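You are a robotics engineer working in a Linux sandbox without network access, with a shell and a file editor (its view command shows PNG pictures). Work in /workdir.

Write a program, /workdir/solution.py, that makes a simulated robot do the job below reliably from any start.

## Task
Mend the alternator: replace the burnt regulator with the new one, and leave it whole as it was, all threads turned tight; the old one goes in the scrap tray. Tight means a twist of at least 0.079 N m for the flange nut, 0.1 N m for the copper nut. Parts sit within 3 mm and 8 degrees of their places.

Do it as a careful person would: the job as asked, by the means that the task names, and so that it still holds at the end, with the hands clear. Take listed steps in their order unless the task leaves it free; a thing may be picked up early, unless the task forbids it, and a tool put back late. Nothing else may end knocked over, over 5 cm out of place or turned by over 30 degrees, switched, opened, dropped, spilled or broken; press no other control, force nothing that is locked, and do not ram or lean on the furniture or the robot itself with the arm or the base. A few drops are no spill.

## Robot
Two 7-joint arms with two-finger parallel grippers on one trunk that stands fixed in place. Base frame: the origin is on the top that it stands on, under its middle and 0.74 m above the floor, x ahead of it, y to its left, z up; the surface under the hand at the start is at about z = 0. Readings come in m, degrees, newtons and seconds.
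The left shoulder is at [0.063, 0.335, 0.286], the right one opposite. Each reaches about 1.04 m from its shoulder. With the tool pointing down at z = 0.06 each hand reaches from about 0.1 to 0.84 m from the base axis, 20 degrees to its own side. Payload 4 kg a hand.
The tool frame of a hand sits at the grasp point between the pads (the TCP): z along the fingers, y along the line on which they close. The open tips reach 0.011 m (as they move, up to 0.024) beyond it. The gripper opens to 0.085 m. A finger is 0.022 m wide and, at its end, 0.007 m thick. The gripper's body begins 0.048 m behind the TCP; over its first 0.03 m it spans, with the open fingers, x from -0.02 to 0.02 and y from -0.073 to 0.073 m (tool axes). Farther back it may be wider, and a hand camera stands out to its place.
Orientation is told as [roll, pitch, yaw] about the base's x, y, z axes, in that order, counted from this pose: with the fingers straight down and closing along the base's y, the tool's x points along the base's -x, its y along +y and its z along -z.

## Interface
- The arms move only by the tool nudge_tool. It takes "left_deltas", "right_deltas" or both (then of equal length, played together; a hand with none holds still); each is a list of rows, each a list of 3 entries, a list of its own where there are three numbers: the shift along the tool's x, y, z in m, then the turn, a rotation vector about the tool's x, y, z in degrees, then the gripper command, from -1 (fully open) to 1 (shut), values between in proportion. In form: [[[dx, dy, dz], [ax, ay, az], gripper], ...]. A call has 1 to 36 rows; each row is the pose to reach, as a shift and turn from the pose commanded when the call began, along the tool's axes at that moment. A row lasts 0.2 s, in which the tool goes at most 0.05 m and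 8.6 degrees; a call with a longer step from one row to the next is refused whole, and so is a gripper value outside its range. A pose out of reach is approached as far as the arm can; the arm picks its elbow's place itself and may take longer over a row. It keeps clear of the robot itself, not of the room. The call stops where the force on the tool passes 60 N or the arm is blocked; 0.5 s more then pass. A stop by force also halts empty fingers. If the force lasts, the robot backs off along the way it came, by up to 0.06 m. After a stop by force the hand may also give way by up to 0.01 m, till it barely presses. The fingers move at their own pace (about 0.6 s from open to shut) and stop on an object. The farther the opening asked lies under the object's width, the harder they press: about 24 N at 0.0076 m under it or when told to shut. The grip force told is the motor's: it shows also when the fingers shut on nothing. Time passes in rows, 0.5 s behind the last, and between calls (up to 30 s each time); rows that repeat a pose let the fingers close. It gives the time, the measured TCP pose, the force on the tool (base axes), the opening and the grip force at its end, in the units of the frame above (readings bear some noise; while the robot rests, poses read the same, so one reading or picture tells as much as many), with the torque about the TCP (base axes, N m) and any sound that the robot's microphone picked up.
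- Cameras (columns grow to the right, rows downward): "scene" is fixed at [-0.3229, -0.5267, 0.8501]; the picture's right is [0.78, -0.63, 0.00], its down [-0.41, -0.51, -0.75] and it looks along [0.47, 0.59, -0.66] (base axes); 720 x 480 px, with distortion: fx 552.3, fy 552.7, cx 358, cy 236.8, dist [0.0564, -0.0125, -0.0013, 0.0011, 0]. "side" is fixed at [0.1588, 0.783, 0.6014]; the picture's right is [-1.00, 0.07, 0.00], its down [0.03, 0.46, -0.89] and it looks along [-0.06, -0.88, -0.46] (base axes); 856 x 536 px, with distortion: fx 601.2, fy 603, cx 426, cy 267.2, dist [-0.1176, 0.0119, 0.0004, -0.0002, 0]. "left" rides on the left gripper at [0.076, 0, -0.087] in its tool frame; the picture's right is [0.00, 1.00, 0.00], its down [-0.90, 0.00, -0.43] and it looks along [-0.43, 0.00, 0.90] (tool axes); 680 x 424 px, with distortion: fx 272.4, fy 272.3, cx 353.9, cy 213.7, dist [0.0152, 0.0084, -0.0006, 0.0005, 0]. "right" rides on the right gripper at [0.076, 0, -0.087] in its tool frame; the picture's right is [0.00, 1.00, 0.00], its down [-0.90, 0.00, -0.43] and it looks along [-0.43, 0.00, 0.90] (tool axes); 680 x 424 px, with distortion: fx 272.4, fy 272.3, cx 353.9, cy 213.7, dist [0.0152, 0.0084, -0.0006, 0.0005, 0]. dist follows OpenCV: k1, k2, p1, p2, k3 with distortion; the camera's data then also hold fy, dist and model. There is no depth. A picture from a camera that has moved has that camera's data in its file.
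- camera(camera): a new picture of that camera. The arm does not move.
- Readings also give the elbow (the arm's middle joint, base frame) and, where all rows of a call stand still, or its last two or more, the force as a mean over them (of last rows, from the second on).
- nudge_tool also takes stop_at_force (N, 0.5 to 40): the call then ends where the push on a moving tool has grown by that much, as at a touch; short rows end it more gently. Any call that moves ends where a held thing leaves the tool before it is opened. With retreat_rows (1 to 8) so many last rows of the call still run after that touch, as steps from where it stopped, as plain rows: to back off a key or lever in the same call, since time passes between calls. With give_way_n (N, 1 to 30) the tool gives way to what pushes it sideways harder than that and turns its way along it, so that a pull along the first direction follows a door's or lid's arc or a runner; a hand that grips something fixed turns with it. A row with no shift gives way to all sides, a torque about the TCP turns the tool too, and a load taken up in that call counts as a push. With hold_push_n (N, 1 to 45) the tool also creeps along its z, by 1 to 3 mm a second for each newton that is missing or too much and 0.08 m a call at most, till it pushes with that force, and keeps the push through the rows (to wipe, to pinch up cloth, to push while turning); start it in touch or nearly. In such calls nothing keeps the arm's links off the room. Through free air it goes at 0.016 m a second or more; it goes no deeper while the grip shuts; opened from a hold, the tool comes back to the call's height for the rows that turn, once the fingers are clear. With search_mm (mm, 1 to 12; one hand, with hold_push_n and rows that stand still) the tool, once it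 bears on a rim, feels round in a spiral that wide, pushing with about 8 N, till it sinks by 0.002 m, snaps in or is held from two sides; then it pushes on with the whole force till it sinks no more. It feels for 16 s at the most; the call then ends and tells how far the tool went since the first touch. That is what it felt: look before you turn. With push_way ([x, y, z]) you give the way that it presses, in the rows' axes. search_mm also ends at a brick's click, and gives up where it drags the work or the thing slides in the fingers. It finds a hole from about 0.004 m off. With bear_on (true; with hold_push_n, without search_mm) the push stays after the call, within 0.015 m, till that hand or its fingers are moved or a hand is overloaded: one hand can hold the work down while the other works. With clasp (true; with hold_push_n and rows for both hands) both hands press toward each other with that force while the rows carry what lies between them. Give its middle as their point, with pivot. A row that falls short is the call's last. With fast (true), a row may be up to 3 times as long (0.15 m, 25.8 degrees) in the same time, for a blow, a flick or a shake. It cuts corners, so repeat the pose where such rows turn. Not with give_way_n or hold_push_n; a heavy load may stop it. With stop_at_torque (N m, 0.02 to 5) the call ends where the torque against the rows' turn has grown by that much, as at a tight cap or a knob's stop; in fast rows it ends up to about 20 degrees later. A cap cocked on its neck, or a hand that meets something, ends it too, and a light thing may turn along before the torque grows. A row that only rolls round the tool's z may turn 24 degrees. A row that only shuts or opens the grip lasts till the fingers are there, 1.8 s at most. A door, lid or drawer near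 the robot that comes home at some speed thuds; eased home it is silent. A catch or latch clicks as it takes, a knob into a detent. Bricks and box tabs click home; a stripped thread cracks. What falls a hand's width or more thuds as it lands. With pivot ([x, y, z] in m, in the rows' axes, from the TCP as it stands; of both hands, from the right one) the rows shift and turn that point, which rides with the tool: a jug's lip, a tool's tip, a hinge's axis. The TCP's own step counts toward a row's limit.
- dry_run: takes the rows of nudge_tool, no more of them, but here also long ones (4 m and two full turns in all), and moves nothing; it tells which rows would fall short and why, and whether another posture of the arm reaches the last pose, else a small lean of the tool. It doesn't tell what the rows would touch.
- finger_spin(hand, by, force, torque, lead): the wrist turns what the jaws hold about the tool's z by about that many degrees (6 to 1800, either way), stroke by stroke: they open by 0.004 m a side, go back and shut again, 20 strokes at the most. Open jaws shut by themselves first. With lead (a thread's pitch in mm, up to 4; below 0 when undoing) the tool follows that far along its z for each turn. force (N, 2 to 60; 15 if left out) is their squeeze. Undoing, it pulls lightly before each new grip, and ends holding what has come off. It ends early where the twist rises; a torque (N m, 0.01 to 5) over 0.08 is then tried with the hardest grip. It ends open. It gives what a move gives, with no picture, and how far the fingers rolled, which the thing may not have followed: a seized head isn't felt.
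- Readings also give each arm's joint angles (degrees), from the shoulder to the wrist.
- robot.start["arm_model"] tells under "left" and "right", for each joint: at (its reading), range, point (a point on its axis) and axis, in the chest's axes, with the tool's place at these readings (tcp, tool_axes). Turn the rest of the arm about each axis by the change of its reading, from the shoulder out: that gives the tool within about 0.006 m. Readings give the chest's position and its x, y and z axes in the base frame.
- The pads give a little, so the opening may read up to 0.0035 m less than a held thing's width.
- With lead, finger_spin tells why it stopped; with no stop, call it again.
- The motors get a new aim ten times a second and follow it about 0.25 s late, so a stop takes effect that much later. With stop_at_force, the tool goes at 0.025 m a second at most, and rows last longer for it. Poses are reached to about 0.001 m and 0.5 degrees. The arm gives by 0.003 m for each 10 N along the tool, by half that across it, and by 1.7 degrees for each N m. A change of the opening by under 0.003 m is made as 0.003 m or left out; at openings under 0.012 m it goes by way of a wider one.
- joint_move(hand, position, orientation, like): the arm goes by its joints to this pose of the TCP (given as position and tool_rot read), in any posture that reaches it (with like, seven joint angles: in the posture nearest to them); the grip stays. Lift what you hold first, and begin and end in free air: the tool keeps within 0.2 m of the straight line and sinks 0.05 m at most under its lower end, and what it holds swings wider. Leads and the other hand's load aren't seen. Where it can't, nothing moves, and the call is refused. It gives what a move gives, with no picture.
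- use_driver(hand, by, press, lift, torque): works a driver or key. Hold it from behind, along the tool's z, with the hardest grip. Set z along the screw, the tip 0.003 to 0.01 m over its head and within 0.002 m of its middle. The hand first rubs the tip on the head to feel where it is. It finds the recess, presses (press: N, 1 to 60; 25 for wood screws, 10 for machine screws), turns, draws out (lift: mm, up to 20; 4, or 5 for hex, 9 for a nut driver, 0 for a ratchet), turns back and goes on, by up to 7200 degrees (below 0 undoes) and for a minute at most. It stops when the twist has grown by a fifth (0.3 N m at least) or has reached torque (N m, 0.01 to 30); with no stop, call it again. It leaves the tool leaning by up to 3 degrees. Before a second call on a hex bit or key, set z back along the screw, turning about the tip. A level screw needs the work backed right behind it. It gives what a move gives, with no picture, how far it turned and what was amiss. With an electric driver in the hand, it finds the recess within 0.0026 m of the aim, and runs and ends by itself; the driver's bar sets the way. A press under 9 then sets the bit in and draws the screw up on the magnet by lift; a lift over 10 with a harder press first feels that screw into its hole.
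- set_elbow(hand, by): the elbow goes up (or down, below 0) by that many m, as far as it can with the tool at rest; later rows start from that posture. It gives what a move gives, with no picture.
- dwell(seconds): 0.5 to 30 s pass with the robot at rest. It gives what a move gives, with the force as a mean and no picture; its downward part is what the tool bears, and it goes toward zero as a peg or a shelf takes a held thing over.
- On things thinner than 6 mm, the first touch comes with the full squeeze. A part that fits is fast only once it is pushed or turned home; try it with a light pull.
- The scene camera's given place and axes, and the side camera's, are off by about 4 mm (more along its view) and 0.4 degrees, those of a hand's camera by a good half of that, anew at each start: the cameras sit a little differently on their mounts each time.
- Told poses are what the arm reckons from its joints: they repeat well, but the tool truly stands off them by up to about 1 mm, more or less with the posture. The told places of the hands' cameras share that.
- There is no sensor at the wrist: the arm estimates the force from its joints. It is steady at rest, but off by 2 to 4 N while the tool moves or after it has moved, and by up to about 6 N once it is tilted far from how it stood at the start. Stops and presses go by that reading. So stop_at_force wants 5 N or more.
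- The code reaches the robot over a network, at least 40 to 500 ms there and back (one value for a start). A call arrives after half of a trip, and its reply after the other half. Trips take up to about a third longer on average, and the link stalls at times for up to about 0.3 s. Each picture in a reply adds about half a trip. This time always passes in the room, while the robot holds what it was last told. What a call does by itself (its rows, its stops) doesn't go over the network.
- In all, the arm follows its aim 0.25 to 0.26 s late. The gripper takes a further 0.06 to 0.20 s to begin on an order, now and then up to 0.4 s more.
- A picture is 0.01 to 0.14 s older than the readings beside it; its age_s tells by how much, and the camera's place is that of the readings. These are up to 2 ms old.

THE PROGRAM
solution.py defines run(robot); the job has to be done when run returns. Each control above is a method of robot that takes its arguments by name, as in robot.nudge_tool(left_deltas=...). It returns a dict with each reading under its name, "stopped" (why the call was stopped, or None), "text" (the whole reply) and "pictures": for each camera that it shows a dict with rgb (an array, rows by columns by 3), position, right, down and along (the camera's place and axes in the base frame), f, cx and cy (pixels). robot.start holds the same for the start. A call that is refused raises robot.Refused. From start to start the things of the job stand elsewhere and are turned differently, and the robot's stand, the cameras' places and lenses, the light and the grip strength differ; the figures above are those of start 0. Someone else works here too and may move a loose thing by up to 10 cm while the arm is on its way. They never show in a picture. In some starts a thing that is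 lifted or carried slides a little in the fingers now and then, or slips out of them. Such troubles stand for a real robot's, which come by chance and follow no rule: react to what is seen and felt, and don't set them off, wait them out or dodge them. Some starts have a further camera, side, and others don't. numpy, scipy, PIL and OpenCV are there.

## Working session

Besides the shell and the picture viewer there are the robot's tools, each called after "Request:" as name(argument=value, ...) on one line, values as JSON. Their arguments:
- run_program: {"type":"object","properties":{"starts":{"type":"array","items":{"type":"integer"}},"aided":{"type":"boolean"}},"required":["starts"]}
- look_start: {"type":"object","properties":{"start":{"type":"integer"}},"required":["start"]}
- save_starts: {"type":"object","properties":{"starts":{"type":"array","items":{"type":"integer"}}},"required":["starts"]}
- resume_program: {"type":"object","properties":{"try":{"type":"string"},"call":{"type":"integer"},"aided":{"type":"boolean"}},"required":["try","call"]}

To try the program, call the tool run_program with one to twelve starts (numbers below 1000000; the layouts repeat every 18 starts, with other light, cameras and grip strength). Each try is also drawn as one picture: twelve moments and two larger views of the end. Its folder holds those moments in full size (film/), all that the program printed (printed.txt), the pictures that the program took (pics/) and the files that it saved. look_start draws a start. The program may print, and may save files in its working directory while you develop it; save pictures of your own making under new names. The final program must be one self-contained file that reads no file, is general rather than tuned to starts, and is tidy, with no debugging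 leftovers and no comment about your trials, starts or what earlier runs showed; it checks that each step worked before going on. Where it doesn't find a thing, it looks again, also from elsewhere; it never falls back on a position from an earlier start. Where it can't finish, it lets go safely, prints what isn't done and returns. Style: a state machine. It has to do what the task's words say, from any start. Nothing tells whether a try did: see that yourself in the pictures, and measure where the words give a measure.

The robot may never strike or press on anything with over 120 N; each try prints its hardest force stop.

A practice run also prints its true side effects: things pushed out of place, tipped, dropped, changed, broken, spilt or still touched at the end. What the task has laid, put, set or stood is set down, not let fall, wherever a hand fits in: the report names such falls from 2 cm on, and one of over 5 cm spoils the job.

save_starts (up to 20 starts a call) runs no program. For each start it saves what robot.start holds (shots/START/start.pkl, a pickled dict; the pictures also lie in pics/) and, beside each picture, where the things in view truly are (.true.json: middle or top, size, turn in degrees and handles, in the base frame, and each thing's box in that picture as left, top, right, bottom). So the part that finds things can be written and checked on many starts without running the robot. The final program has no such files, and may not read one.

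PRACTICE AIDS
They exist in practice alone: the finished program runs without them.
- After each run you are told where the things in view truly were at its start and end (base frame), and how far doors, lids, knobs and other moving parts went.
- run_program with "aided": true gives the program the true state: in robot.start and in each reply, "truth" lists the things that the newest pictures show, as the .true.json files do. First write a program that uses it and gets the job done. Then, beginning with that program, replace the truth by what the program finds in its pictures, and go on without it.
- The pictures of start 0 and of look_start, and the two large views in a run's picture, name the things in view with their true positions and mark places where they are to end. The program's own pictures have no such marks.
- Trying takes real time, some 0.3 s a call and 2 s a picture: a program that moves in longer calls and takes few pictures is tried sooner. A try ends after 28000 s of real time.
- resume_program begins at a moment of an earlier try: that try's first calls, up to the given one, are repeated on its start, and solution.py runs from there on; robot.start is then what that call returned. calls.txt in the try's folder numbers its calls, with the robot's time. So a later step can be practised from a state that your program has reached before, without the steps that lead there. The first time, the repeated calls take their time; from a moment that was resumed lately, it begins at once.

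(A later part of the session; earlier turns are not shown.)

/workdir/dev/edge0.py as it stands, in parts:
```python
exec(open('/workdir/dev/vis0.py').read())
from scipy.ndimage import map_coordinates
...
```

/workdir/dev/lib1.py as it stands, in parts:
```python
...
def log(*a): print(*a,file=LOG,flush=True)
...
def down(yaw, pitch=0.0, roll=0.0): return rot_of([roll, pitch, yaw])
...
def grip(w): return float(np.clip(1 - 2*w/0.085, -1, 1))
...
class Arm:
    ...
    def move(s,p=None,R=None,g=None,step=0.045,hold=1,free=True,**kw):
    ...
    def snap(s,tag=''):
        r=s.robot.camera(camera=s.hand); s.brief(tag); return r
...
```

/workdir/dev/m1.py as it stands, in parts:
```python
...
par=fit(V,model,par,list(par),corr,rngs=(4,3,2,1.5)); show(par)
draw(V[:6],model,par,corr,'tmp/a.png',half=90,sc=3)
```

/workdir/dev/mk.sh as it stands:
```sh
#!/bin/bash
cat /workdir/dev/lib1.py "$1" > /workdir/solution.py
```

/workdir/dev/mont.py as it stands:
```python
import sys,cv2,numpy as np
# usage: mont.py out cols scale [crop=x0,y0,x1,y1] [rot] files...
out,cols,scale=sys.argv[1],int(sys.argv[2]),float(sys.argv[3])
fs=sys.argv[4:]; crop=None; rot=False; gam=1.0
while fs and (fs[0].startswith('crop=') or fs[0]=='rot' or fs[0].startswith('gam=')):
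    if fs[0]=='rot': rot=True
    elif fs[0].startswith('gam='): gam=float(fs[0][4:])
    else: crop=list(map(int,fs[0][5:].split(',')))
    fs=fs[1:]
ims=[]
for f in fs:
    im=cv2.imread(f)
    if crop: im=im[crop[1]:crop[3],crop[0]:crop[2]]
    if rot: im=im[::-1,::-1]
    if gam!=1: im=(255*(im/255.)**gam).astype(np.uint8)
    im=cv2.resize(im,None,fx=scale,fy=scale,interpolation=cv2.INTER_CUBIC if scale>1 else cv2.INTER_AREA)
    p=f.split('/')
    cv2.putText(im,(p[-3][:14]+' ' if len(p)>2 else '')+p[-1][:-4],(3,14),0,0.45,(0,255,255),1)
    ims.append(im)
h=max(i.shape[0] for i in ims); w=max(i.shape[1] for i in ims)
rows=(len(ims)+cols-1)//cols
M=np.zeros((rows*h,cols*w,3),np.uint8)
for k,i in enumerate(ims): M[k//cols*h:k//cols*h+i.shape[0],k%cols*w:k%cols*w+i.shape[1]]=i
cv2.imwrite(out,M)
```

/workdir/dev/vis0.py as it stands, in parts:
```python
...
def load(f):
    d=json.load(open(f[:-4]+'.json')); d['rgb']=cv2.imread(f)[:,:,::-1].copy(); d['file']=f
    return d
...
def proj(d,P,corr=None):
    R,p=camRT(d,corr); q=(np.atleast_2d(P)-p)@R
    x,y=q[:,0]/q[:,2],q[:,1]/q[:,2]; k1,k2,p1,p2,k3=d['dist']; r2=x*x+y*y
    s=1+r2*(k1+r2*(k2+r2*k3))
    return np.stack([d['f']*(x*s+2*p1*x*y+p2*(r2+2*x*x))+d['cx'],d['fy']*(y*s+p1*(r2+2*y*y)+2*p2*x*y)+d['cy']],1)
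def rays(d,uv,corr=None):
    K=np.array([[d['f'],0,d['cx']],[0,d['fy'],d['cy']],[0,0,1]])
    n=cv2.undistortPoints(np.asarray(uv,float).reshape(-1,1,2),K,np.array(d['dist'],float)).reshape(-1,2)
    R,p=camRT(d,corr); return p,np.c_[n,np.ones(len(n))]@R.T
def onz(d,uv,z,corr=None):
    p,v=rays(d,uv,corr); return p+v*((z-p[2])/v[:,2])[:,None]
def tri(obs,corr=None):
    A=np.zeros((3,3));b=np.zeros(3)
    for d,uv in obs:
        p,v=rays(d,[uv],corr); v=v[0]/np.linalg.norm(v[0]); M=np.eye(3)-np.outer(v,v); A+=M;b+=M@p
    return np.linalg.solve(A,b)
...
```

```bash
cd /workdir && cut -c1-220 runs/011_start0/log.txt | grep -v "TRUTH flange nut \[0.124, 0.11"
```

```text
probe 0 rot -0.1 Tz 0.1 w 0.0101 ([0.124, 0.11, 0.165], 0.0, 0) None []
probe 3 rot -3.0 Tz 0.16 w 0.0101 ([0.124, 0.11, 0.165], -1.0, 0) None []
probe 6 rot -5.7 Tz 0.14 w 0.0103 ([0.124, 0.11, 0.165], -1.0, 0) None []
probe 9 rot -8.8 Tz 0.12 w 0.0108 ([0.124, 0.11, 0.165], -1.0, 0) None []
probe 12 rot -11.7 Tz 0.22 w 0.0108 ([0.124, 0.11, 0.165], -1.0, 0) None []
probe 15 rot -14.7 Tz 0.11 w 0.0113 ([0.124, 0.11, 0.165], -2.0, 0) None []
probe 18 rot -18.0 Tz 0.17 w 0.0113 ([0.124, 0.11, 0.165], -2.0, 0) None []
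probe 21 rot -20.9 Tz 0.13 w 0.0113 ([0.124, 0.11, 0.165], -2.0, 0) None []
probe 24 rot -23.8 Tz 0.12 w 0.0113 ([0.124, 0.11, 0.165], -2.0, 0) None []
probe 27 rot -26.9 Tz 0.0 w 0.0115 ([0.124, 0.11, 0.165], -2.0, 0) None []
probe 30 rot -29.9 Tz 0.01 w 0.0115 ([0.124, 0.11, 0.165], -2.0, 0) None []
probe 33 rot -32.9 Tz 0.08 w 0.0115 ([0.124, 0.11, 0.165], -2.0, 0) None []
probe 36 rot -36.0 Tz 0.03 w 0.0115 ([0.124, 0.11, 0.165], -2.0, 0) None []
probe 39 rot -39.1 Tz 0.11 w 0.0115 ([0.124, 0.11, 0.165], -2.0, 0) None []
open Tz 0.13 ([0.124, 0.11, 0.165], -2.0, 0)
[914] x p=[0.28, 0.1607, 0.2995] e=[ 0.   0.4 -0.3] rot=[0.1, -0.1, -119.8] F=[-0.1, -1.1, -1.0] Tz=-0.02 w=0.0305 gf=0.2 q7=-98.6 
[924] nut shut p=[0.2795, 0.1596, 0.0265] e=[-0.3 -0.3  0.4] rot=[-0.1, -0.1, 120.2] F=[-0.1, -0.4, -0.5] Tz=0.12 w=0.0101 gf=23.3 q7=89.6 
[933] nut over p=[0.1232, 0.0307, 0.2053] e=[-0.1  0.3  0.2] rot=[0.1, -0.1, -105.3] F=[1.1, -1.7, 0.1] Tz=0.05 w=0.0101 gf=23.5 q7=-135.0 
    TRUTH flange nut [0.123, 0.03, 0.183] -166.0 0 [0.179, 0.188]
[936] down p=[0.1243, 0.0304, 0.1935] e=[1.  0.2 1. ] rot=[0.2, 0.0, -105.3] F=[0.2, 0.9, 0.1] Tz=0.0 w=0.0101 gf=24.1 q7=-133.0 
    TRUTH flange nut [0.124, 0.03, 0.171] -166.0 0 [0.167, 0.176]
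    TEXT ['stopped in row 3 (left hand): the torque grew by the amount asked; the commanded pose is now the measured one']
[939] turn p=[0.1244, 0.0303, 0.1933] e=[0. 0. 0.] rot=[0.0, 0.2, -151.5] F=[1.1, -0.3, 0.9] Tz=0.08 w=0.0101 gf=23.8 q7=-91.1 stopped in row 3 (left hand): the torque grew by the amount asked; the commanded pose is now 
    ([0.124, 0.03, 0.171], 148.0, 0)
    TEXT ['stopped in row 3 (left hand): the torque grew by the amount asked; the commanded pose is now the measured one']
probe 0 rot 87.9 Tz -0.05 w 0.0132 ([0.124, 0.03, 0.171], 149.0, 0) None []
probe 3 rot 84.9 Tz -0.05 w 0.0132 ([0.124, 0.03, 0.171], 149.0, 0) None []
probe 6 rot 82.4 Tz 0.02 w 0.0132 ([0.124, 0.03, 0.171], 148.0, 0) None []
probe 9 rot 79.1 Tz 0.06 w 0.0127 ([0.124, 0.03, 0.171], 145.0, 0) None []
probe 12 rot 76.1 Tz 0.13 w 0.0127 ([0.124, 0.03, 0.171], 142.0, 0) None []
probe 15 rot 73.3 Tz -0.02 w 0.0127 ([0.124, 0.03, 0.171], 139.0, 0) None []
probe 18 rot 69.9 Tz -0.04 w 0.0127 ([0.124, 0.03, 0.171], 136.0, 0) None []
probe 21 rot 67.0 Tz 0.02 w 0.0127 ([0.124, 0.03, 0.171], 133.0, 0) None []
probe 24 rot 64.0 Tz -0.09 w 0.0127 ([0.124, 0.03, 0.171], 131.0, 0) None []
probe 27 rot 61.0 Tz -0.03 w 0.0127 ([0.124, 0.03, 0.171], 128.0, 0) None []
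probe 30 rot 58.2 Tz -0.01 w 0.0127 ([0.124, 0.03, 0.171], 125.0, 0) None []
probe 33 rot 55.2 Tz 0.02 w 0.0127 ([0.124, 0.03, 0.171], 122.0, 0) None []
probe 36 rot 52.3 Tz 0.02 w 0.0127 ([0.124, 0.03, 0.171], 119.0, 0) None []
probe 39 rot 49.3 Tz 0.0 w 0.0127 ([0.124, 0.03, 0.171], 116.0, 0) None []
open Tz 0.02 ([0.124, 0.03, 0.171], 116.0, 0)
[992] spin 0.2 p=[0.1241, 0.0301, 0.1872] e=[0. 0. 0.] rot=[0.1, 0.0, 49.1] F=[1.3, 0.3, -0.4] Tz=0.04 w=0.0209 gf=0.1 q7=74.7 
    TEXT ['fingers rolled: 120.0', 'strokes: 3']
([0.124, 0.03, 0.171], -4.0, 0)
[1008] spin 0.4 p=[0.1241, 0.03, 0.1868] e=[0. 0. 0.] rot=[0.1, 0.0, 48.7] F=[0.3, -0.7, -1.1] Tz=-0.02 w=0.0216 gf=0.2 q7=82.5 
    TEXT ['fingers rolled: 120.0', 'strokes: 3']
([0.124, 0.03, 0.17], -124.0, 0)
[1024] spin 1.0 p=[0.1248, 0.0306, 0.1866] e=[0. 0. 0.] rot=[0.2, -0.4, 48.9] F=[-0.4, -0.3, -2.0] Tz=-0.04 w=0.0221 gf=0.0 q7=86.3 
    TEXT ['fingers rolled: 120.0', 'strokes: 3']
([0.124, 0.03, 0.17], 117.0, 0)
[1031] bush p=[0.309, 0.2492, 0.0699] e=[-0.6 -0.5 -0.1] rot=[0.2, 0.2, 89.8] F=[-2.2, 0.3, -0.3] Tz=-0.02 w=0.0353 gf=0.2 q7=40.4 
[1034] bush shut p=[0.3103, 0.25, 0.0257] e=[ 0.2  0.  -0.1] rot=[0.1, 0.2, 89.9] F=[-0.9, 0.5, -0.7] Tz=0.04 w=0.0209 gf=23.9 q7=32.0 
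[1041] bush over p=[0.1848, 0.1004, 0.2205] e=[0.2 0.1 0.3] rot=[0.1, 0.3, 89.9] F=[-1.1, 0.8, 0.0] Tz=-0.03 w=0.0209 gf=23.6 q7=58.4 
[1045] down p=[0.185, 0.1, 0.1865] e=[ 0.6 -0.2  0.5] rot=[0.1, 0.2, 89.9] F=[-0.7, -0.2, 0.8] Tz=0.11 w=0.0209 gf=23.9 q7=63.0 
    TRUTH insulating bush [0.185, 0.1, 0.167] -90.0 0 [0.161, 0.173]
[1052] copper p=[0.2999, 0.2002, 0.0699] e=[-0.1  0.1 -0.1] rot=[0.0, -0.2, 119.8] F=[-0.1, -1.9, -0.5] Tz=-0.01 w=0.03 gf=0.1 q7=-10.8 
[1056] copper shut p=[0.2997, 0.1998, 0.026] e=[-0.2 -0.1 -0. ] rot=[-0.1, -0.2, 119.8] F=[-1.1, -0.6, -0.7] Tz=0.03 w=0.0127 gf=23.8 q7=-21.8 
[1065] nut over p=[0.1849, 0.1003, 0.2198] e=[ 0.3  0.1 -0.1] rot=[0.1, -0.1, -90.1] F=[0.3, 0.1, 0.8] Tz=-0.04 w=0.0127 gf=23.6 q7=-86.2 
    TRUTH copper nut [0.185, 0.1, 0.198] 30.0 0 [0.194, 0.203]
[1068] down p=[0.185, 0.0999, 0.2066] e=[ 0.6 -0.3  0.6] rot=[0.1, -0.1, -90.1] F=[0.0, -0.6, 0.3] Tz=0.19 w=0.0127 gf=23.7 q7=-86.7 
    TRUTH copper nut [0.185, 0.1, 0.185] 30.0 0 [0.18, 0.189]
[1074] turn p=[0.1854, 0.1001, 0.2053] e=[ 1.  -0.1  0.3] rot=[-0.1, 0.1, -29.8] F=[1.6, 0.4, -0.9] Tz=0.11 w=0.0127 gf=23.8 q7=157.7 
    ([0.185, 0.1, 0.184], 91.0, 0)
[1081] regrip p=[0.185, 0.0999, 0.2051] e=[ 0.6 -0.3  0.1] rot=[0.2, -0.2, -89.5] F=[3.5, -2.0, -0.7] Tz=0.03 w=0.0127 gf=24.1 q7=-87.6 
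[1086] turn p=[0.1852, 0.1002, 0.2041] e=[0.8 0.  0.2] rot=[0.1, -0.2, -30.0] F=[-0.1, 0.9, 2.0] Tz=0.05 w=0.0127 gf=23.9 q7=157.3 
    ([0.185, 0.1, 0.183], 150.0, 0)
[1093] regrip p=[0.185, 0.1001, 0.2043] e=[ 0.6 -0.1  0.4] rot=[0.2, -0.1, -89.7] F=[-0.4, 0.2, 0.9] Tz=0.07 w=0.0132 gf=23.9 q7=-87.7 
[1099] turn p=[0.1851, 0.1002, 0.2031] e=[0.7 0.  0.2] rot=[-0.2, 0.0, -29.9] F=[0.7, -2.5, -2.8] Tz=-0.06 w=0.0127 gf=23.4 q7=158.0 
    ([0.185, 0.1, 0.182], -150.0, 0)
[1106] regrip p=[0.1848, 0.0998, 0.2032] e=[ 0.4 -0.4  0.3] rot=[0.3, -0.1, -89.8] F=[0.3, -1.7, -0.8] Tz=-0.08 w=0.0127 gf=23.9 q7=-87.5 
    TEXT ['stopped in row 4 (left hand): the torque grew by the amount asked; the commanded pose is now the measured one']
[1108] turn p=[0.1846, 0.1, 0.2029] e=[0. 0. 0.] rot=[0.0, 0.1, -168.5] F=[0.4, -0.5, -1.0] Tz=0.04 w=0.0127 gf=23.5 q7=-36.0 stopped in row 4 (left hand): the torque grew by the amount asked; the commanded pose is now t
    ([0.185, 0.1, 0.182], 131.0, 0)
    TEXT ['stopped in row 4 (left hand): the torque grew by the amount asked; the commanded pose is now the measured one']
probe 0 rot 70.9 Tz -0.01 w 0.0163 ([0.185, 0.1, 0.182], 132.0, 0) None []
probe 3 rot 67.8 Tz 0.09 w 0.0161 ([0.185, 0.1, 0.182], 133.0, 0) None []
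probe 6 rot 65.1 Tz 0.04 w 0.0161 ([0.185, 0.1, 0.182], 131.0, 0) None []
probe 9 rot 61.9 Tz 0.03 w 0.0161 ([0.185, 0.1, 0.182], 128.0, 0) None []
probe 12 rot 59.1 Tz 0.02 w 0.0161 ([0.185, 0.1, 0.182], 125.0, 0) None []
probe 15 rot 56.0 Tz -0.08 w 0.0161 ([0.185, 0.1, 0.182], 122.0, 0) None []
probe 18 rot 52.9 Tz -0.07 w 0.0161 ([0.185, 0.1, 0.182], 119.0, 0) None []
probe 21 rot 50.1 Tz -0.14 w 0.0161 ([0.185, 0.1, 0.182], 117.0, 0) None []
probe 24 rot 47.0 Tz -0.07 w 0.0161 ([0.185, 0.1, 0.182], 114.0, 0) None []
probe 27 rot 44.1 Tz 0.06 w 0.0161 ([0.185, 0.1, 0.182], 110.0, 0) None []
probe 30 rot 40.8 Tz -0.02 w 0.0161 ([0.185, 0.1, 0.182], 107.0, 0) None []
probe 33 rot 38.0 Tz -0.1 w 0.0161 ([0.185, 0.1, 0.181], 104.0, 0) None []
probe 36 rot 34.9 Tz 0.01 w 0.0161 ([0.185, 0.1, 0.181], 101.0, 0) None []
probe 39 rot 32.0 Tz 0.01 w 0.0161 ([0.185, 0.1, 0.181], 98.0, 0) None []
open Tz -0.07 ([0.185, 0.1, 0.181], 98.0, 0)
[1162] spin 0.2 p=[0.1853, 0.1005, 0.198] e=[0. 0. 0.] rot=[-0.2, -0.5, 31.5] F=[-1.0, -1.4, -1.5] Tz=0.0 w=0.0247 gf=0.1 q7=104.5 
    TEXT ['fingers rolled: 120.0', 'strokes: 2']
([0.185, 0.1, 0.181], -22.0, 0)
[1178] spin 0.4 p=[0.1849, 0.1001, 0.197] e=[0. 0. 0.] rot=[-0.1, -0.5, 32.0] F=[-0.4, 0.5, 0.1] Tz=-0.06 w=0.0259 gf=0.1 q7=106.7 
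    TEXT ['fingers rolled: 120.0', 'strokes: 2']
([0.185, 0.1, 0.181], -142.0, 0)
[1194] spin 1.0 p=[0.1856, 0.1006, 0.1971] e=[0. 0. 0.] rot=[-0.1, -0.5, 31.6] F=[-0.7, -1.2, -1.5] Tz=-0.01 w=0.0259 gf=0.0 q7=107.4 
    TEXT ['fingers rolled: 120.0', 'strokes: 2']
([0.185, 0.1, 0.18], 99.0, 0)
[1196] end p=[0.1846, 0.1001, 0.2299] e=[ 0.1 -0.1 -0.1] rot=[-0.1, -0.5, 31.6] F=[-0.2, -2.7, -1.2] Tz=-0.05 w=0.0259 gf=0.0 q7=96.0 
```

```bash
cd /workdir && cat > dev/e10.py <<'EOF'

def run(robot):
    L = Arm(robot,'left'); Rr = Arm(robot,'right')
    Rr.move([0.30,-0.52,0.42])
    L.move([0.32,0.2,0.45]); L.move([0.32,0.36,0.32],down(180),g=-1); robot.camera(camera='side'); L.snap()
    L.move(None,down(90)); robot.camera(camera='side'); L.snap()
    L.move(g=grip(0.03)); robot.camera(camera='side'); L.snap()
    L.move(None,down(270),g=1); robot.camera(camera='side'); L.snap()
    L.move([0.3,0.2,0.35],down(180),g=-1)
    L.move([0.12,0.0,0.30],down(180)); L.snap()
    L.move([0.1,-0.12,0.25],down(135)); L.snap()
    L.move([0.03,-0.14,0.2],down(90)); L.snap()
    L.move([0.03,-0.14,0.1],down(90)); L.snap()
    for y in (-0.12,-0.10,-0.08,-0.06):
      for yaw in (90,180,270):
        R=down(yaw); p=np.array([0.02,y,0.026])
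        rows=[[list(map(float,L.R.T@(q-L.p))),list(map(float,Rot.from_matrix(L.R.T@Q).as_rotvec(degrees=True))),-0.3] for q,Q in [(np.array([0.1,-0.15,0.3]),down(90)),(np.array([0.1,-0.15,0.3]),down((90+yaw)/2)),(np.array([0.1,-0.15,0.3]),R),(p+[0,0,0.27],R),(p,R)]]
        r=robot.dry_run(left_deltas=rows); log(y,yaw,r['text'], [k for k in r if k!='text'])
    L.move([0.1,-0.15,0.3])
EOF
sh dev/mk.sh dev/e10.py
```

```text
(no output)
```

Request:
run_program(starts=[0], aided=true)

```text
start 0: the program ran to its end; ended at 51 s after 37 calls; force stops 0; side effects: none; picture: runs/012_start0/film.png
truly, at the start (base frame, m): new regulator middle [0.009, -0.135, 0.012], turned 38.0 degrees; slip ring guard middle [0.148, 0.07, 0.146], turned -90.0 degrees; alternator cover middle [0.15, 0.07, 0.153], turned -90.0 degrees; insulating bush middle [0.185, 0.1, 0.167], turned -90.0 degrees; flange nut middle [0.124, 0.11, 0.165], turned -90.0 degrees; flange nut middle [0.124, 0.03, 0.165], turned -90.0 degrees; copper nut middle [0.185, 0.1, 0.177], turned -90.0 degrees; burnt regulator middle [0.117, 0.07, 0.146], turned -90.0 degrees; scrap top [0.154, -0.165, 0.004], turned -100.0 degrees; alternator leaflet middle [0.423, 0.047, 0.133], turned -106.0 degrees; bearing cap middle [0.385, -0.26, 0.01], turned -92.0 degrees
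truly, at the end (base frame, m): new regulator middle [0.009, -0.135, 0.012], turned 38.0 degrees; slip ring guard middle [0.148, 0.07, 0.146], turned -90.0 degrees; alternator cover middle [0.15, 0.07, 0.153], turned -90.0 degrees; insulating bush middle [0.185, 0.1, 0.167], turned -90.0 degrees; flange nut middle [0.124, 0.11, 0.165], turned -90.0 degrees; flange nut middle [0.124, 0.03, 0.165], turned -90.0 degrees; copper nut middle [0.185, 0.1, 0.177], turned -90.0 degrees; burnt regulator middle [0.117, 0.07, 0.146], turned -90.0 degrees; scrap top [0.154, -0.165, 0.004], turned -100.0 degrees; scrap tray middle [0.154, -0.165, 0.015], turned -100.0 degrees; clear lid middle [0.19, -0.495, 0.032], turned -90.0 degrees; bearing cap middle [0.385, -0.26, 0.01], turned -92.0 degrees; fuse board leaflet middle [0.424, -0.75, 0.133], turned -90.0 degrees; alternator leaflet middle [0.423, 0.047, 0.133], turned -106.0 degrees
```

```bash
cd /workdir && cut -c1-330 runs/012_start0/log.txt | tail -13; P=runs/012_start0/pics; ls $P | grep png | tr '\n' ' '; cat > dev/g1.py <<'EOF'
exec(open('/workdir/dev/vis0.py').read())
import sys
fs=sorted(glob.glob('runs/012_start0/pics/0*_side.png'))[1:]
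ims=[]
for f,yaw in zip(fs,(180,90,90,270)):
    d=load(f); 
    # picture rectified onto the plane y=0.36 through the TCP; 2 px per mm
    X,Z=np.meshgrid(0.32+0.15-np.arange(600)/2000,0.32+0.33-np.arange(740)/2000)
    uv=proj(d,np.c_[X.ravel(),np.full(X.size,0.36),Z.ravel()]).astype(np.float32).reshape(740,600,2)
    im=cv2.remap(d['rgb'],uv[...,0],uv[...,1],cv2.INTER_CUBIC); im=(255*(im[...,::-1]/255.)**.7).astype(np.uint8).copy()
    for k in range(0,600,40): cv2.line(im,(k+20,0),(k+20,8),(0,255,255)); cv2.putText(im,str(140-k//2),(k+8,20),0,.33,(0,255,255))
    for k in range(20,740,40): cv2.line(im,(0,k),(8,k),(0,255,255)); cv2.putText(im,str(330-k//2),(10,k+4),0,.35,(0,255,255))
    cv2.drawMarker(im,(300,660),(0,0,255))
    ims.append(im)
cv2.imwrite('tmp/a.png',np.vstack([np.hstack(ims[:2]),np.hstack(ims[2:])]))
EOF
python3 dev/g1.py; python3 dev/mont.py tmp/b.png 2 1.0 $(ls $P/*_left.png | tail -4)
```

```text
[45]  p=[0.0302, -0.1402, 0.1001] e=[ 0.1 -0.1  0.1] rot=[0.2, -0.1, 90.2] F=[0.2, -0.2, -0.4] Tz=-0.06 w=0.0852 gf=0.0 q7=-40.3 
-0.12 90 every row is in reach ['stopped', 'every row is in reach', 'truth', 'pictures']
-0.12 180 every row is in reach ['stopped', 'every row is in reach', 'truth', 'pictures']
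-0.12 270 every row is in reach ['stopped', 'every row is in reach', 'truth', 'pictures']
-0.1 90 every row is in reach ['stopped', 'every row is in reach', 'truth', 'pictures']
-0.1 180 left hand would fall short: row 5 (row 5: the arm would meet the robot's body; short by 0.034 m and 0.0 degrees; no clear posture reaches the last pose from here) ['stopped', 'left hand would fall short', 'truth', 'pictures']
-0.1 270 left hand would fall short: row 5 (row 5: the arm would meet the robot's body; short by 0.023 m and 0.0 degrees; no clear posture reaches the last pose from here; it does with the tool turned by [0.0, 15.0, 0.0] degrees about the base axes) ['stopped', 'left hand would fall short', 'truth', 'pictures']
-0.08 90 every row is in reach ['stopped', 'every row is in reach', 'truth', 'pictures']
-0.08 180 left hand would fall short: row 5 (row 5: the arm would meet the robot's body; short by 0.08 m and 0.0 degrees; no clear posture reaches the last pose from here) ['stopped', 'left hand would fall short', 'truth', 'pictures']
-0.08 270 left hand would fall short: row 5 (row 5: the arm would meet the robot's body; short by 0.087 m and 0.0 degrees; no clear posture reaches the last pose from here; it does with the tool turned by [0.0, 15.0, 0.0] degrees about the base axes) ['stopped', 'left hand would fall short', 'truth', 'pictures']
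-0.06 90 left hand would fall short: row 5 (row 5: the arm would meet the robot's body; short by 0.049 m and 0.0 degrees; no clear posture reaches the last pose from here; it does with the tool turned by [11.0, 11.0, 0.0] degrees about the base axes) ['stopped', 'left hand would fall short', 'truth', 'pictures']
-0.06 180 left hand would fall short: row 5 (row 5: the arm would meet the robot's body; short by 0.115 m and 0.0 degrees; no clear posture reaches the last pose from here) ['stopped', 'left hand would fall short', 'truth', 'pictures']
-0.06 270 left hand would fall short: row 5 (row 5: the arm would meet the robot's body; short by 0.111 m and 0.0 degrees; no clear posture reaches the last pose from here; it does with the tool turned by [11.0, 11.0, 0.0] degrees about the base axes) ['stopped', 'left hand would fall short', 'truth', 'pictures']
000_left.png 000_right.png 000_scene.png 000_side.png 007_side.png 008_left.png 010_side.png 011_left.png 014_side.png 015_left.png 018_side.png 019_left.png 023_left.png 025_left.png 028_left.png 030_left.png 
```

View /workdir/tmp/a.png

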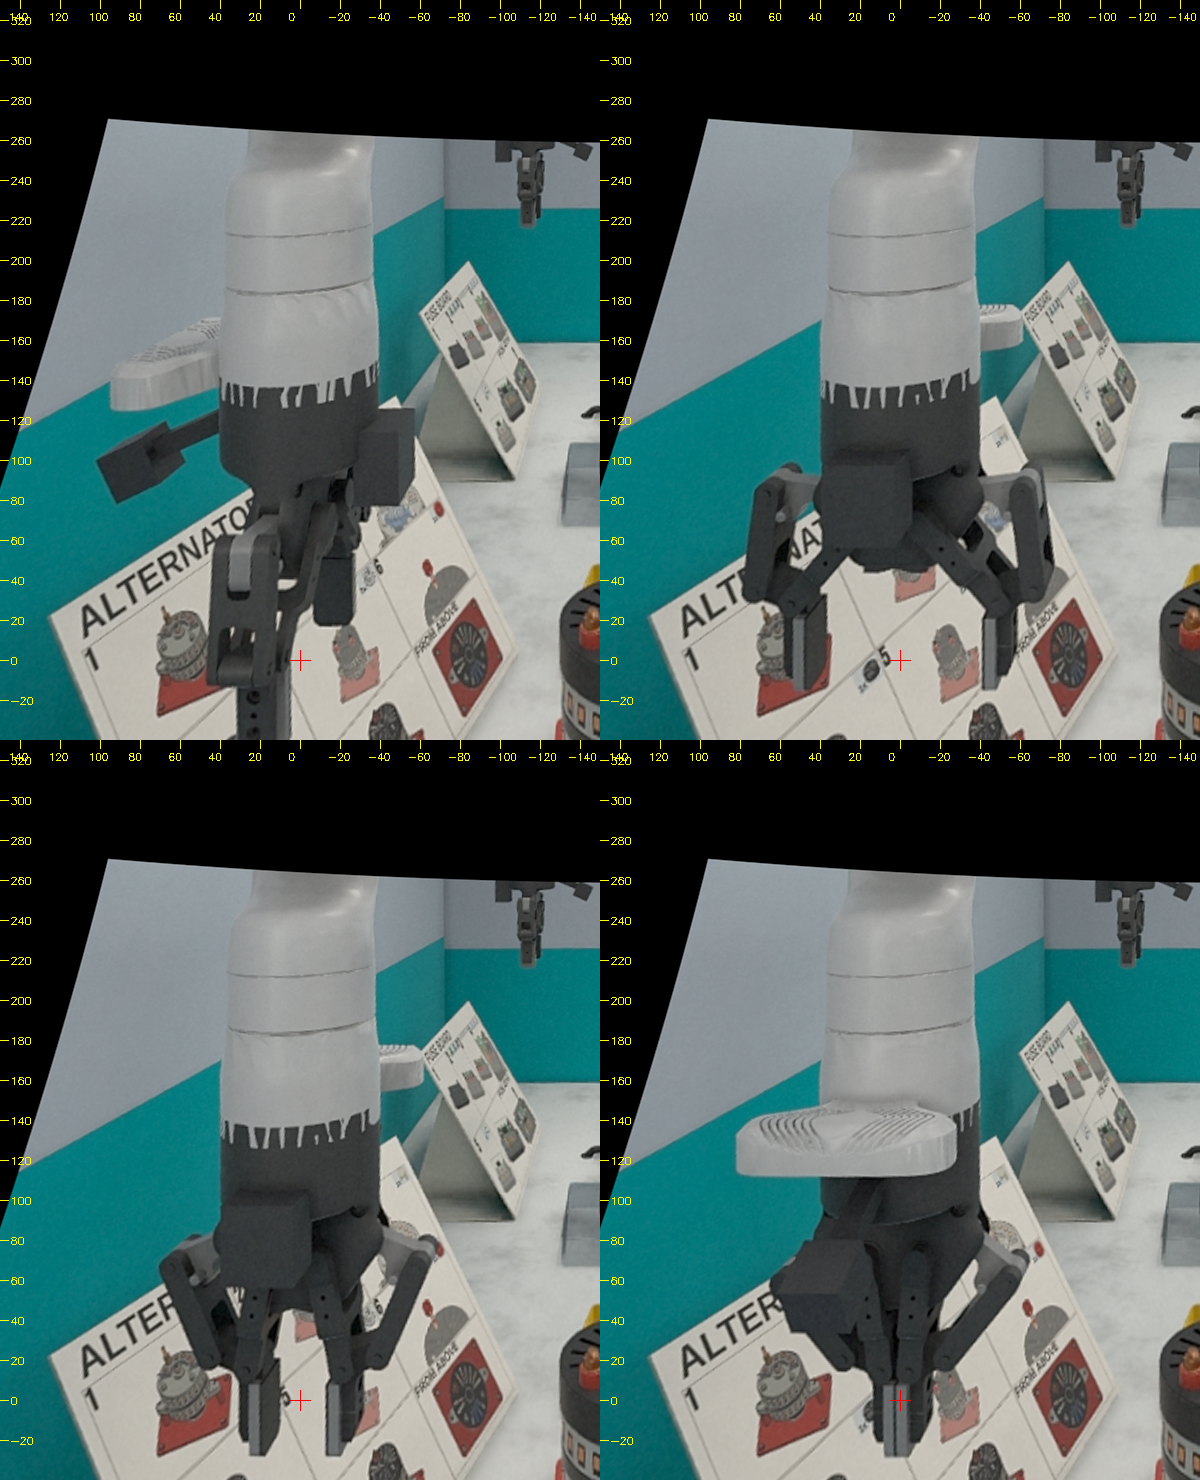

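View /workdir/tmp/b.png

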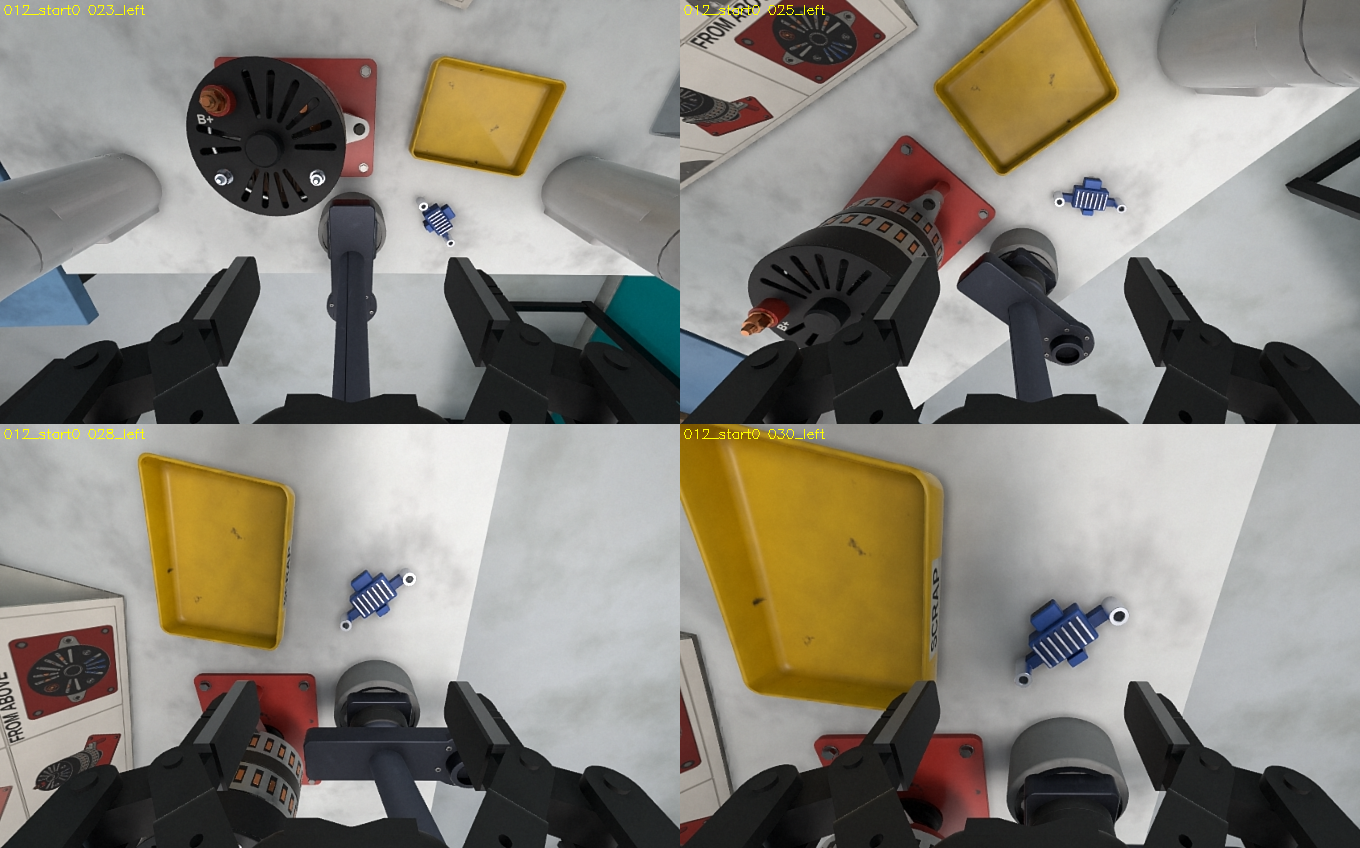

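```bash
cd /workdir && cat > dev/g2.py <<'EOF'
exec(open('/workdir/dev/vis0.py').read())
np.set_printoptions(precision=3,suppress=True)
P='runs/012_start0/pics/'
a,b,c,d=[load(P+k+'_left.png') for k in ('023','025','028','030')]; s=load(P+'000_scene.png'); sd=load(P+'010_side.png')
print('plate L',tri([(a,(330,206)),(b,(282,281)),(c,(306,346))]),'R',tri([(a,(373,206)),(b,(305,254)),(c,(312,306))]))
print('ring',tri([(b,(388,352)),(s,(277,345))]))
print('pole foot',tri([(a,(351,262)),(b,(338,305)),(c,(398,338))]))
ax=onz(a,[(351,392)],0)[0]
# pole axis lies in y=0
for uv in [(310,320),(137,0)]:
    p,v=rays(s,[uv]); v=v[0]; print('pole',p+v*(-p[1]/v[1]))
for uv in [(347,300),(313,300)]: pass
print('foot',onz(d,[(329,340),(447,340),(388,294)],0.0),onz(d,[(331,365),(445,365)],0.04))
import pickle
print([ (t['name'],t.get('size')) for t in json.load(open('shots/0/pics/000_scene.true.json')) ] if 0 else '')
EOF
python3 dev/g2.py; ls shots/0 shots/0/pics; cat shots/0/pics/*scene.true.json | tr -d ' \n' | cut -c1-2500
```

```text
plate L [0.071 0.024 0.099] R [ 0.069 -0.022  0.092]
ring [-0.073 -0.004  0.122]
pole foot [-0.009  0.005  0.098]
pole [-0.004  0.     0.129]
pole [-0.153  0.     0.678]
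foot [[ 0.052  0.01   0.   ]
 [-0.063  0.01   0.   ]
 [-0.002 -0.048  0.   ]] [[ 0.047 -0.01   0.04 ]
 [-0.045 -0.01   0.04 ]]

shots/0:
pics
start.pkl

shots/0/pics:
000_left.json
000_left.png
000_left.true.json
000_right.json
000_right.png
000_right.true.json
000_scene.json
000_scene.png
000_scene.true.json
000_side.json
000_side.png
000_side.true.json
{"time_s":0.0,"things":[{"name":"newregulator","centre":[0.009,-0.135,0.012],"size":[0.093,0.046,0.024],"yaw":38.0,"tilt":0,"foot_top_z":[0.0,0.024],"box":[357,379,386,434]},{"name":"slipringguard","centre":[0.148,0.07,0.146],"size":[0.025,0.03,0.023],"yaw":-90.0,"tilt":0,"foot_top_z":[0.134,0.157]},{"name":"alternatorcover","centre":[0.15,0.07,0.153],"size":[0.129,0.129,0.048],"yaw":-90.0,"tilt":0,"foot_top_z":[0.129,0.177],"box":[327,222,396,281]},{"name":"insulatingbush","centre":[0.185,0.1,0.167],"size":[0.021,0.021,0.012],"yaw":-90.0,"tilt":0,"foot_top_z":[0.161,0.173],"box":[360,221,372,232]},{"name":"flangenut","centre":[0.124,0.11,0.165],"size":[0.014,0.014,0.008],"yaw":-90.0,"tilt":0,"foot_top_z":[0.161,0.169],"box":[334,234,341,242]},{"name":"flangenut","centre":[0.124,0.03,0.165],"size":[0.014,0.014,0.008],"yaw":-90.0,"tilt":0,"foot_top_z":[0.161,0.17],"box":[360,258,368,264]},{"name":"coppernut","centre":[0.185,0.1,0.177],"size":[0.017,0.017,0.009],"yaw":-90.0,"tilt":0,"foot_top_z":[0.173,0.182],"box":[361,219,370,226]},{"name":"burntregulator","centre":[0.117,0.07,0.146],"size":[0.093,0.046,0.024],"yaw":-90.0,"tilt":0,"foot_top_z":[0.134,0.158],"box":[335,246,357,264]},{"name":"scrap","top":[0.154,-0.165,0.004],"size":[0.154,0.114],"yaw":-100.0},{"name":"alternatorleaflet","centre":[0.423,0.047,0.133],"size":[0.42,0.193,0.265],"yaw":-106.0,"tilt":0,"foot_top_z":[0.0,0.265],"box":[385,99,544,332]},{"name":"bearingcap","centre":[0.385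,-0.26,0.01],"size":[0.016,0.06,0.02],"yaw":-92.0,"tilt":0,"foot_top_z":[0.0,0.02],"box":[578,334,584,344]}]}
```

```bash
cd /workdir && cat > dev/lay.py <<'EOF'
import json,glob,numpy as np,cv2,math
S=420
def px(p): return (int(round((0.52-p[1])*S)),int(round((0.62-p[0])*S)))
ims=[]
for k in range(18):
    T={}
    for f in glob.glob(f'shots/{k}/pics/*.true.json'):
        for t in json.load(open(f))['things']: T[t['name']]=t
    im=np.full((int(0.74*S),int(1.07*S),3),255,np.uint8)
    for s in (1,-1): cv2.circle(im,px((0.06,0.33*s)),int(.05*S),(0,0,0),-1); cv2.circle(im,px((0.06,0.33*s)),int(.24*S),(200,200,200),1)
    cv2.circle(im,px((0.06,0.33)),int(.69*S),(200,200,200),1)
    cv2.circle(im,px((0,0)),int(.047*S),(90,90,90),-1); cv2.rectangle(im,px((0.072,0.025)),px((-0.11,-0.025)),(90,60,60),-1)
    for n,col in (('alternator leaflet',(150,190,200)),('scrap',(0,200,230)),('new regulator',(220,80,0)),('bearing cap',(80,80,80)),('clear lid',(160,160,120)),('alternator cover',(0,0,0))):
        if n not in T: continue
        t=T[n]; c=np.array(t.get('centre',t.get('top'))[:2]); a=math.radians(t['yaw']); R=np.array([[math.cos(a),-math.sin(a)],[math.sin(a),math.cos(a)]])
        if n=='alternator cover':
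            cv2.rectangle(im,px(c+[.075,.1]),px(c-[.075,.1]),(60,60,200),-1); cv2.circle(im,px(c),int(.065*S),col,-1); continue
        q=[c+R@(np.array(t['size'][:2])*s/2) for s in ([1,1],[1,-1],[-1,-1],[-1,1])]
        cv2.fillPoly(im,[np.array([px(p) for p in q])],col)
        if n=='new regulator': cv2.line(im,px(c),px(c+R@[0,-0.06]),col,2)
    cv2.putText(im,str(k),(5,20),0,.7,(0,0,255),2); cv2.rectangle(im,(0,0),(im.shape[1]-1,im.shape[0]-1),(0,0,0)); ims.append(im)
cv2.imwrite('tmp/a.png',np.vstack([np.hstack(ims[i:i+3]) for i in range(0,18,3)]))
EOF
python3 dev/lay.py
```

```text
(no output)
```

View /workdir/tmp/a.png

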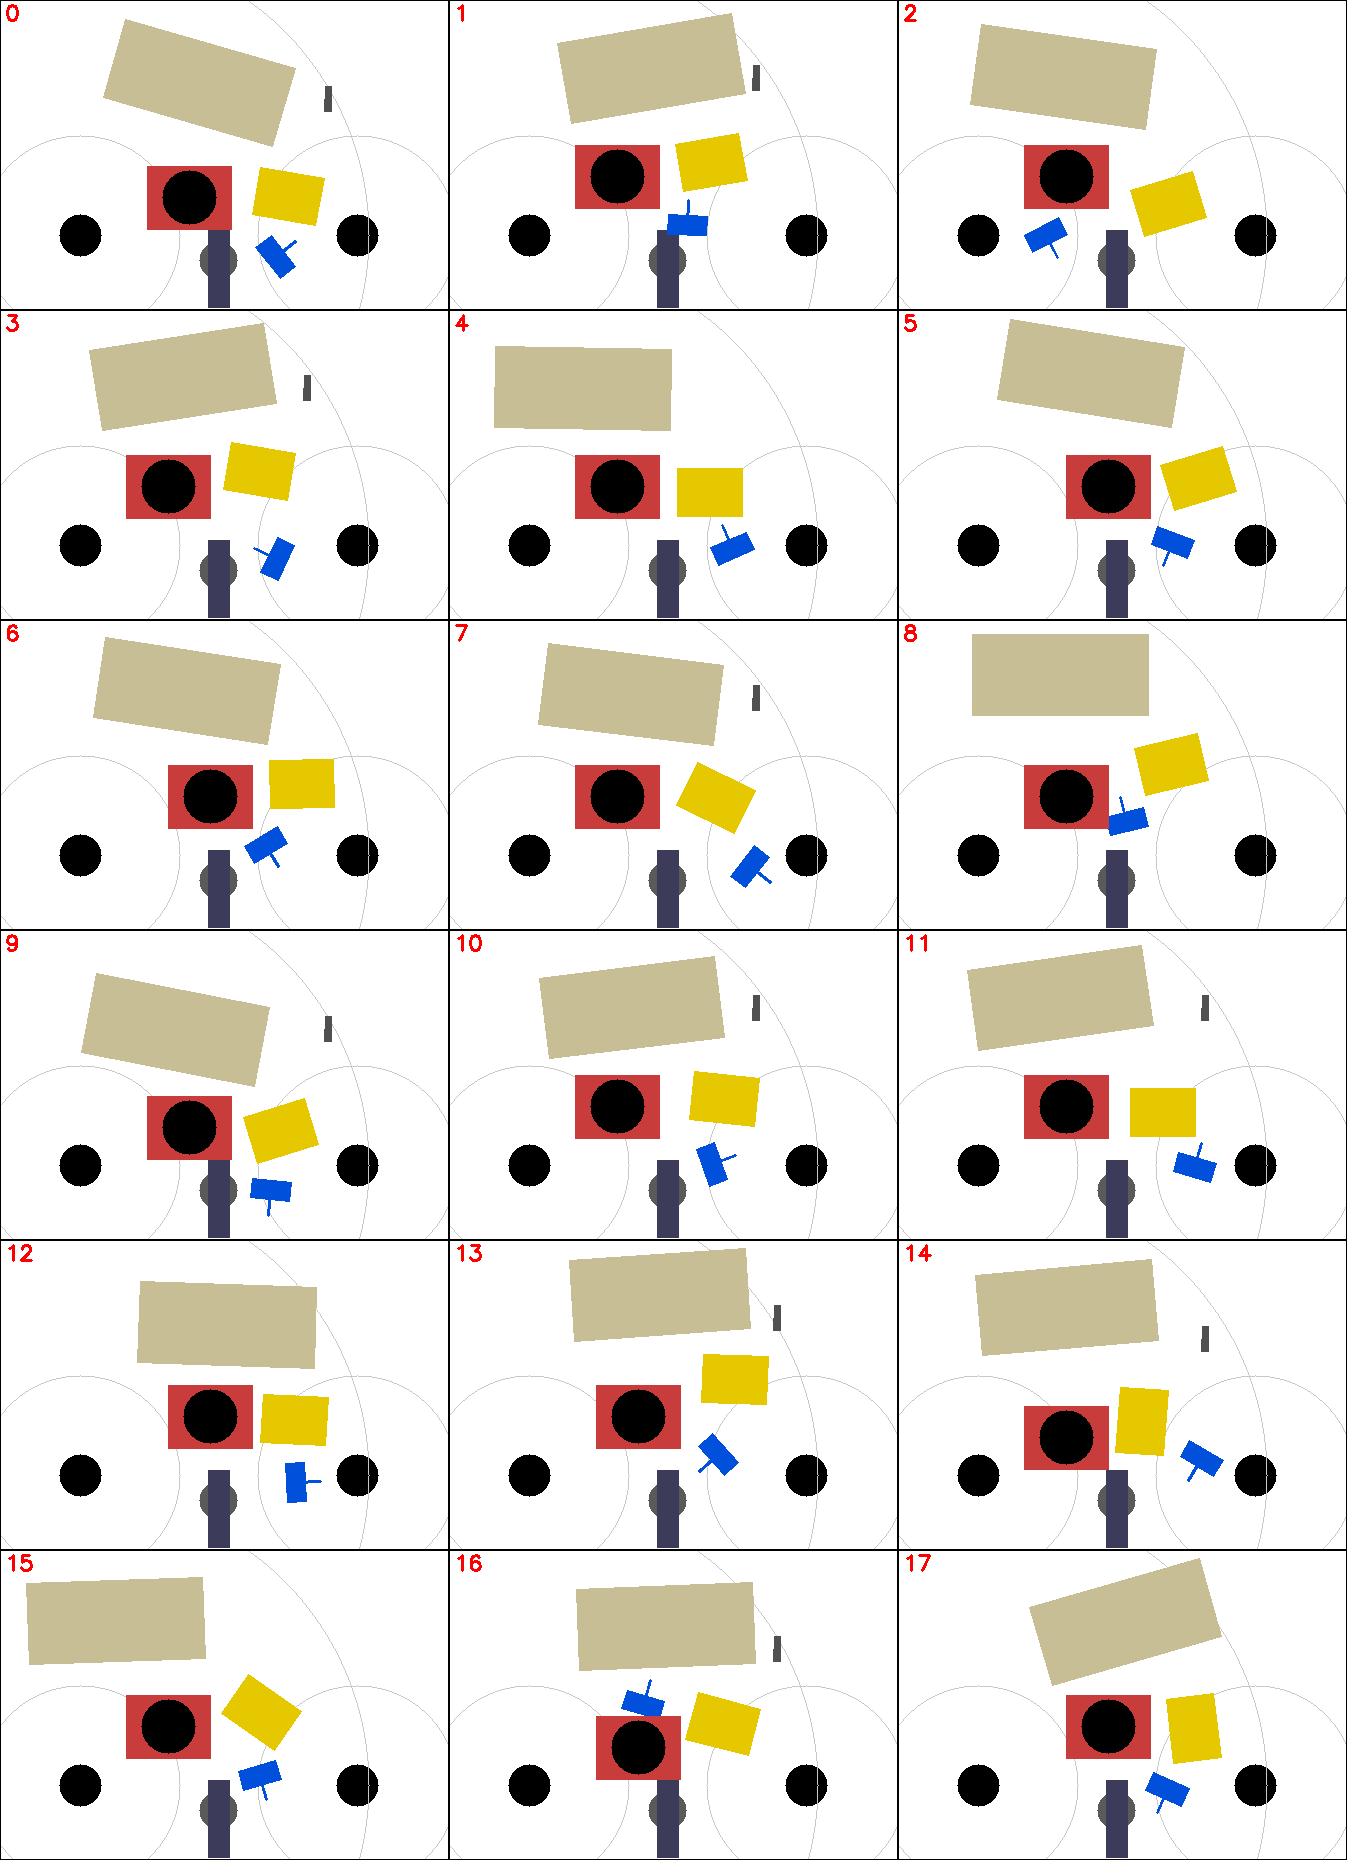

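```bash
cd /workdir && python3 dev/mont.py tmp/a.png 2 1.0 runs/008_start7/pics/{003_right,007_left,009_left,017_left}.png; P=runs/010_start0/pics; Q=runs/011_start0/pics; ls $P | grep png | tr '\n' ' '; echo; ls $Q | grep png | tr '\n' ' '; cat dev/e6.py | head -24
```

```text
214_left.png 222_left.png 225_left.png 234_left.png 241_left.png 245_left.png 248_left.png 254_left.png 262_left.png 266_left.png 268_left.png 270_left.png 275_left.png 277_left.png 279_left.png 281_left.png 291_left.png 293_left.png 
294_left.png 323_left.png 327_left.png 329_left.png 359_left.png 362_left.png 366_left.png 368_left.png 373_left.png 376_left.png 380_left.png 382_left.png 416_left.png 
def run(robot):
    t0=time.time()
    s = robot.start
    L = Arm(robot,'left',s); Rr = Arm(robot,'right',s)
    T={t['name']:t for t in s['truth']}
    L.move([0.3,0.25,0.42])
    Rr.move([0.21,-0.20,0.38],down(0,15)); robot.camera(camera='right'); brief(Rr,'survey')
    Rr.move([0.30,-0.52,0.42],down(0))
    L.move([0.21,0.18,0.38],down(0,15)); robot.camera(camera='left'); brief(L,'survey')
    L.move([0.34,0.0,0.38],down(0,5)); robot.camera(camera='left'); brief(L,'survey')
    c=np.array(T['alternator cover']['centre']); 
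    for yaw in (0,90,180):
        R=down(yaw); p=np.array([c[0],c[1],0.215])+R@[-0.012,0,0]
        L.move([L.p[0],L.p[1],max(L.p[2],0.22)]); L.move(p,R); robot.camera(camera='left'); brief(L,'alt')
    L.move([0.25,0.1,0.3],down(90))
    reg=T.get('new regulator')
    if reg:
        a=math.radians(reg['yaw']-90); p=np.array(reg['centre'])+0.012*np.array([math.cos(a),math.sin(a),0]); p[2]=0.024
        for A in (L,Rr):
            for yaw in (reg['yaw']+90,reg['yaw']-90):
                R=down(yaw); rv=Rot.from_matrix(A.R.T@R).as_rotvec(degrees=True)
                rows=[[list(map(float,A.R.T@(q-A.p))),list(map(float,rv)),0.0] for q in (np.array([p[0],p[1],0.25]),p)]
                r=robot.dry_run(**{A.hand+'_deltas':rows}); print(A.hand,p.round(3),yaw,{k:v for k,v in r.items() if k not in('truth','pictures')})[ WARN:0@0.044] global loadsave.cpp:275 findDecoder imread_('runs/008_start7/pics/017_left.png'): can't open/read file: check file path/integrity
Traceback (most recent call last):
  File "/workdir/dev/mont.py", line 16, in <module>
    im=cv2.resize(im,None,fx=scale,fy=scale,interpolation=cv2.INTER_CUBIC if scale>1 else cv2.INTER_AREA)
cv2.error: OpenCV(4.12.0) /io/opencv/modules/imgproc/src/resize.cpp:4208: error: (-215:Assertion failed) !ssize.empty() in function 'resize'
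```

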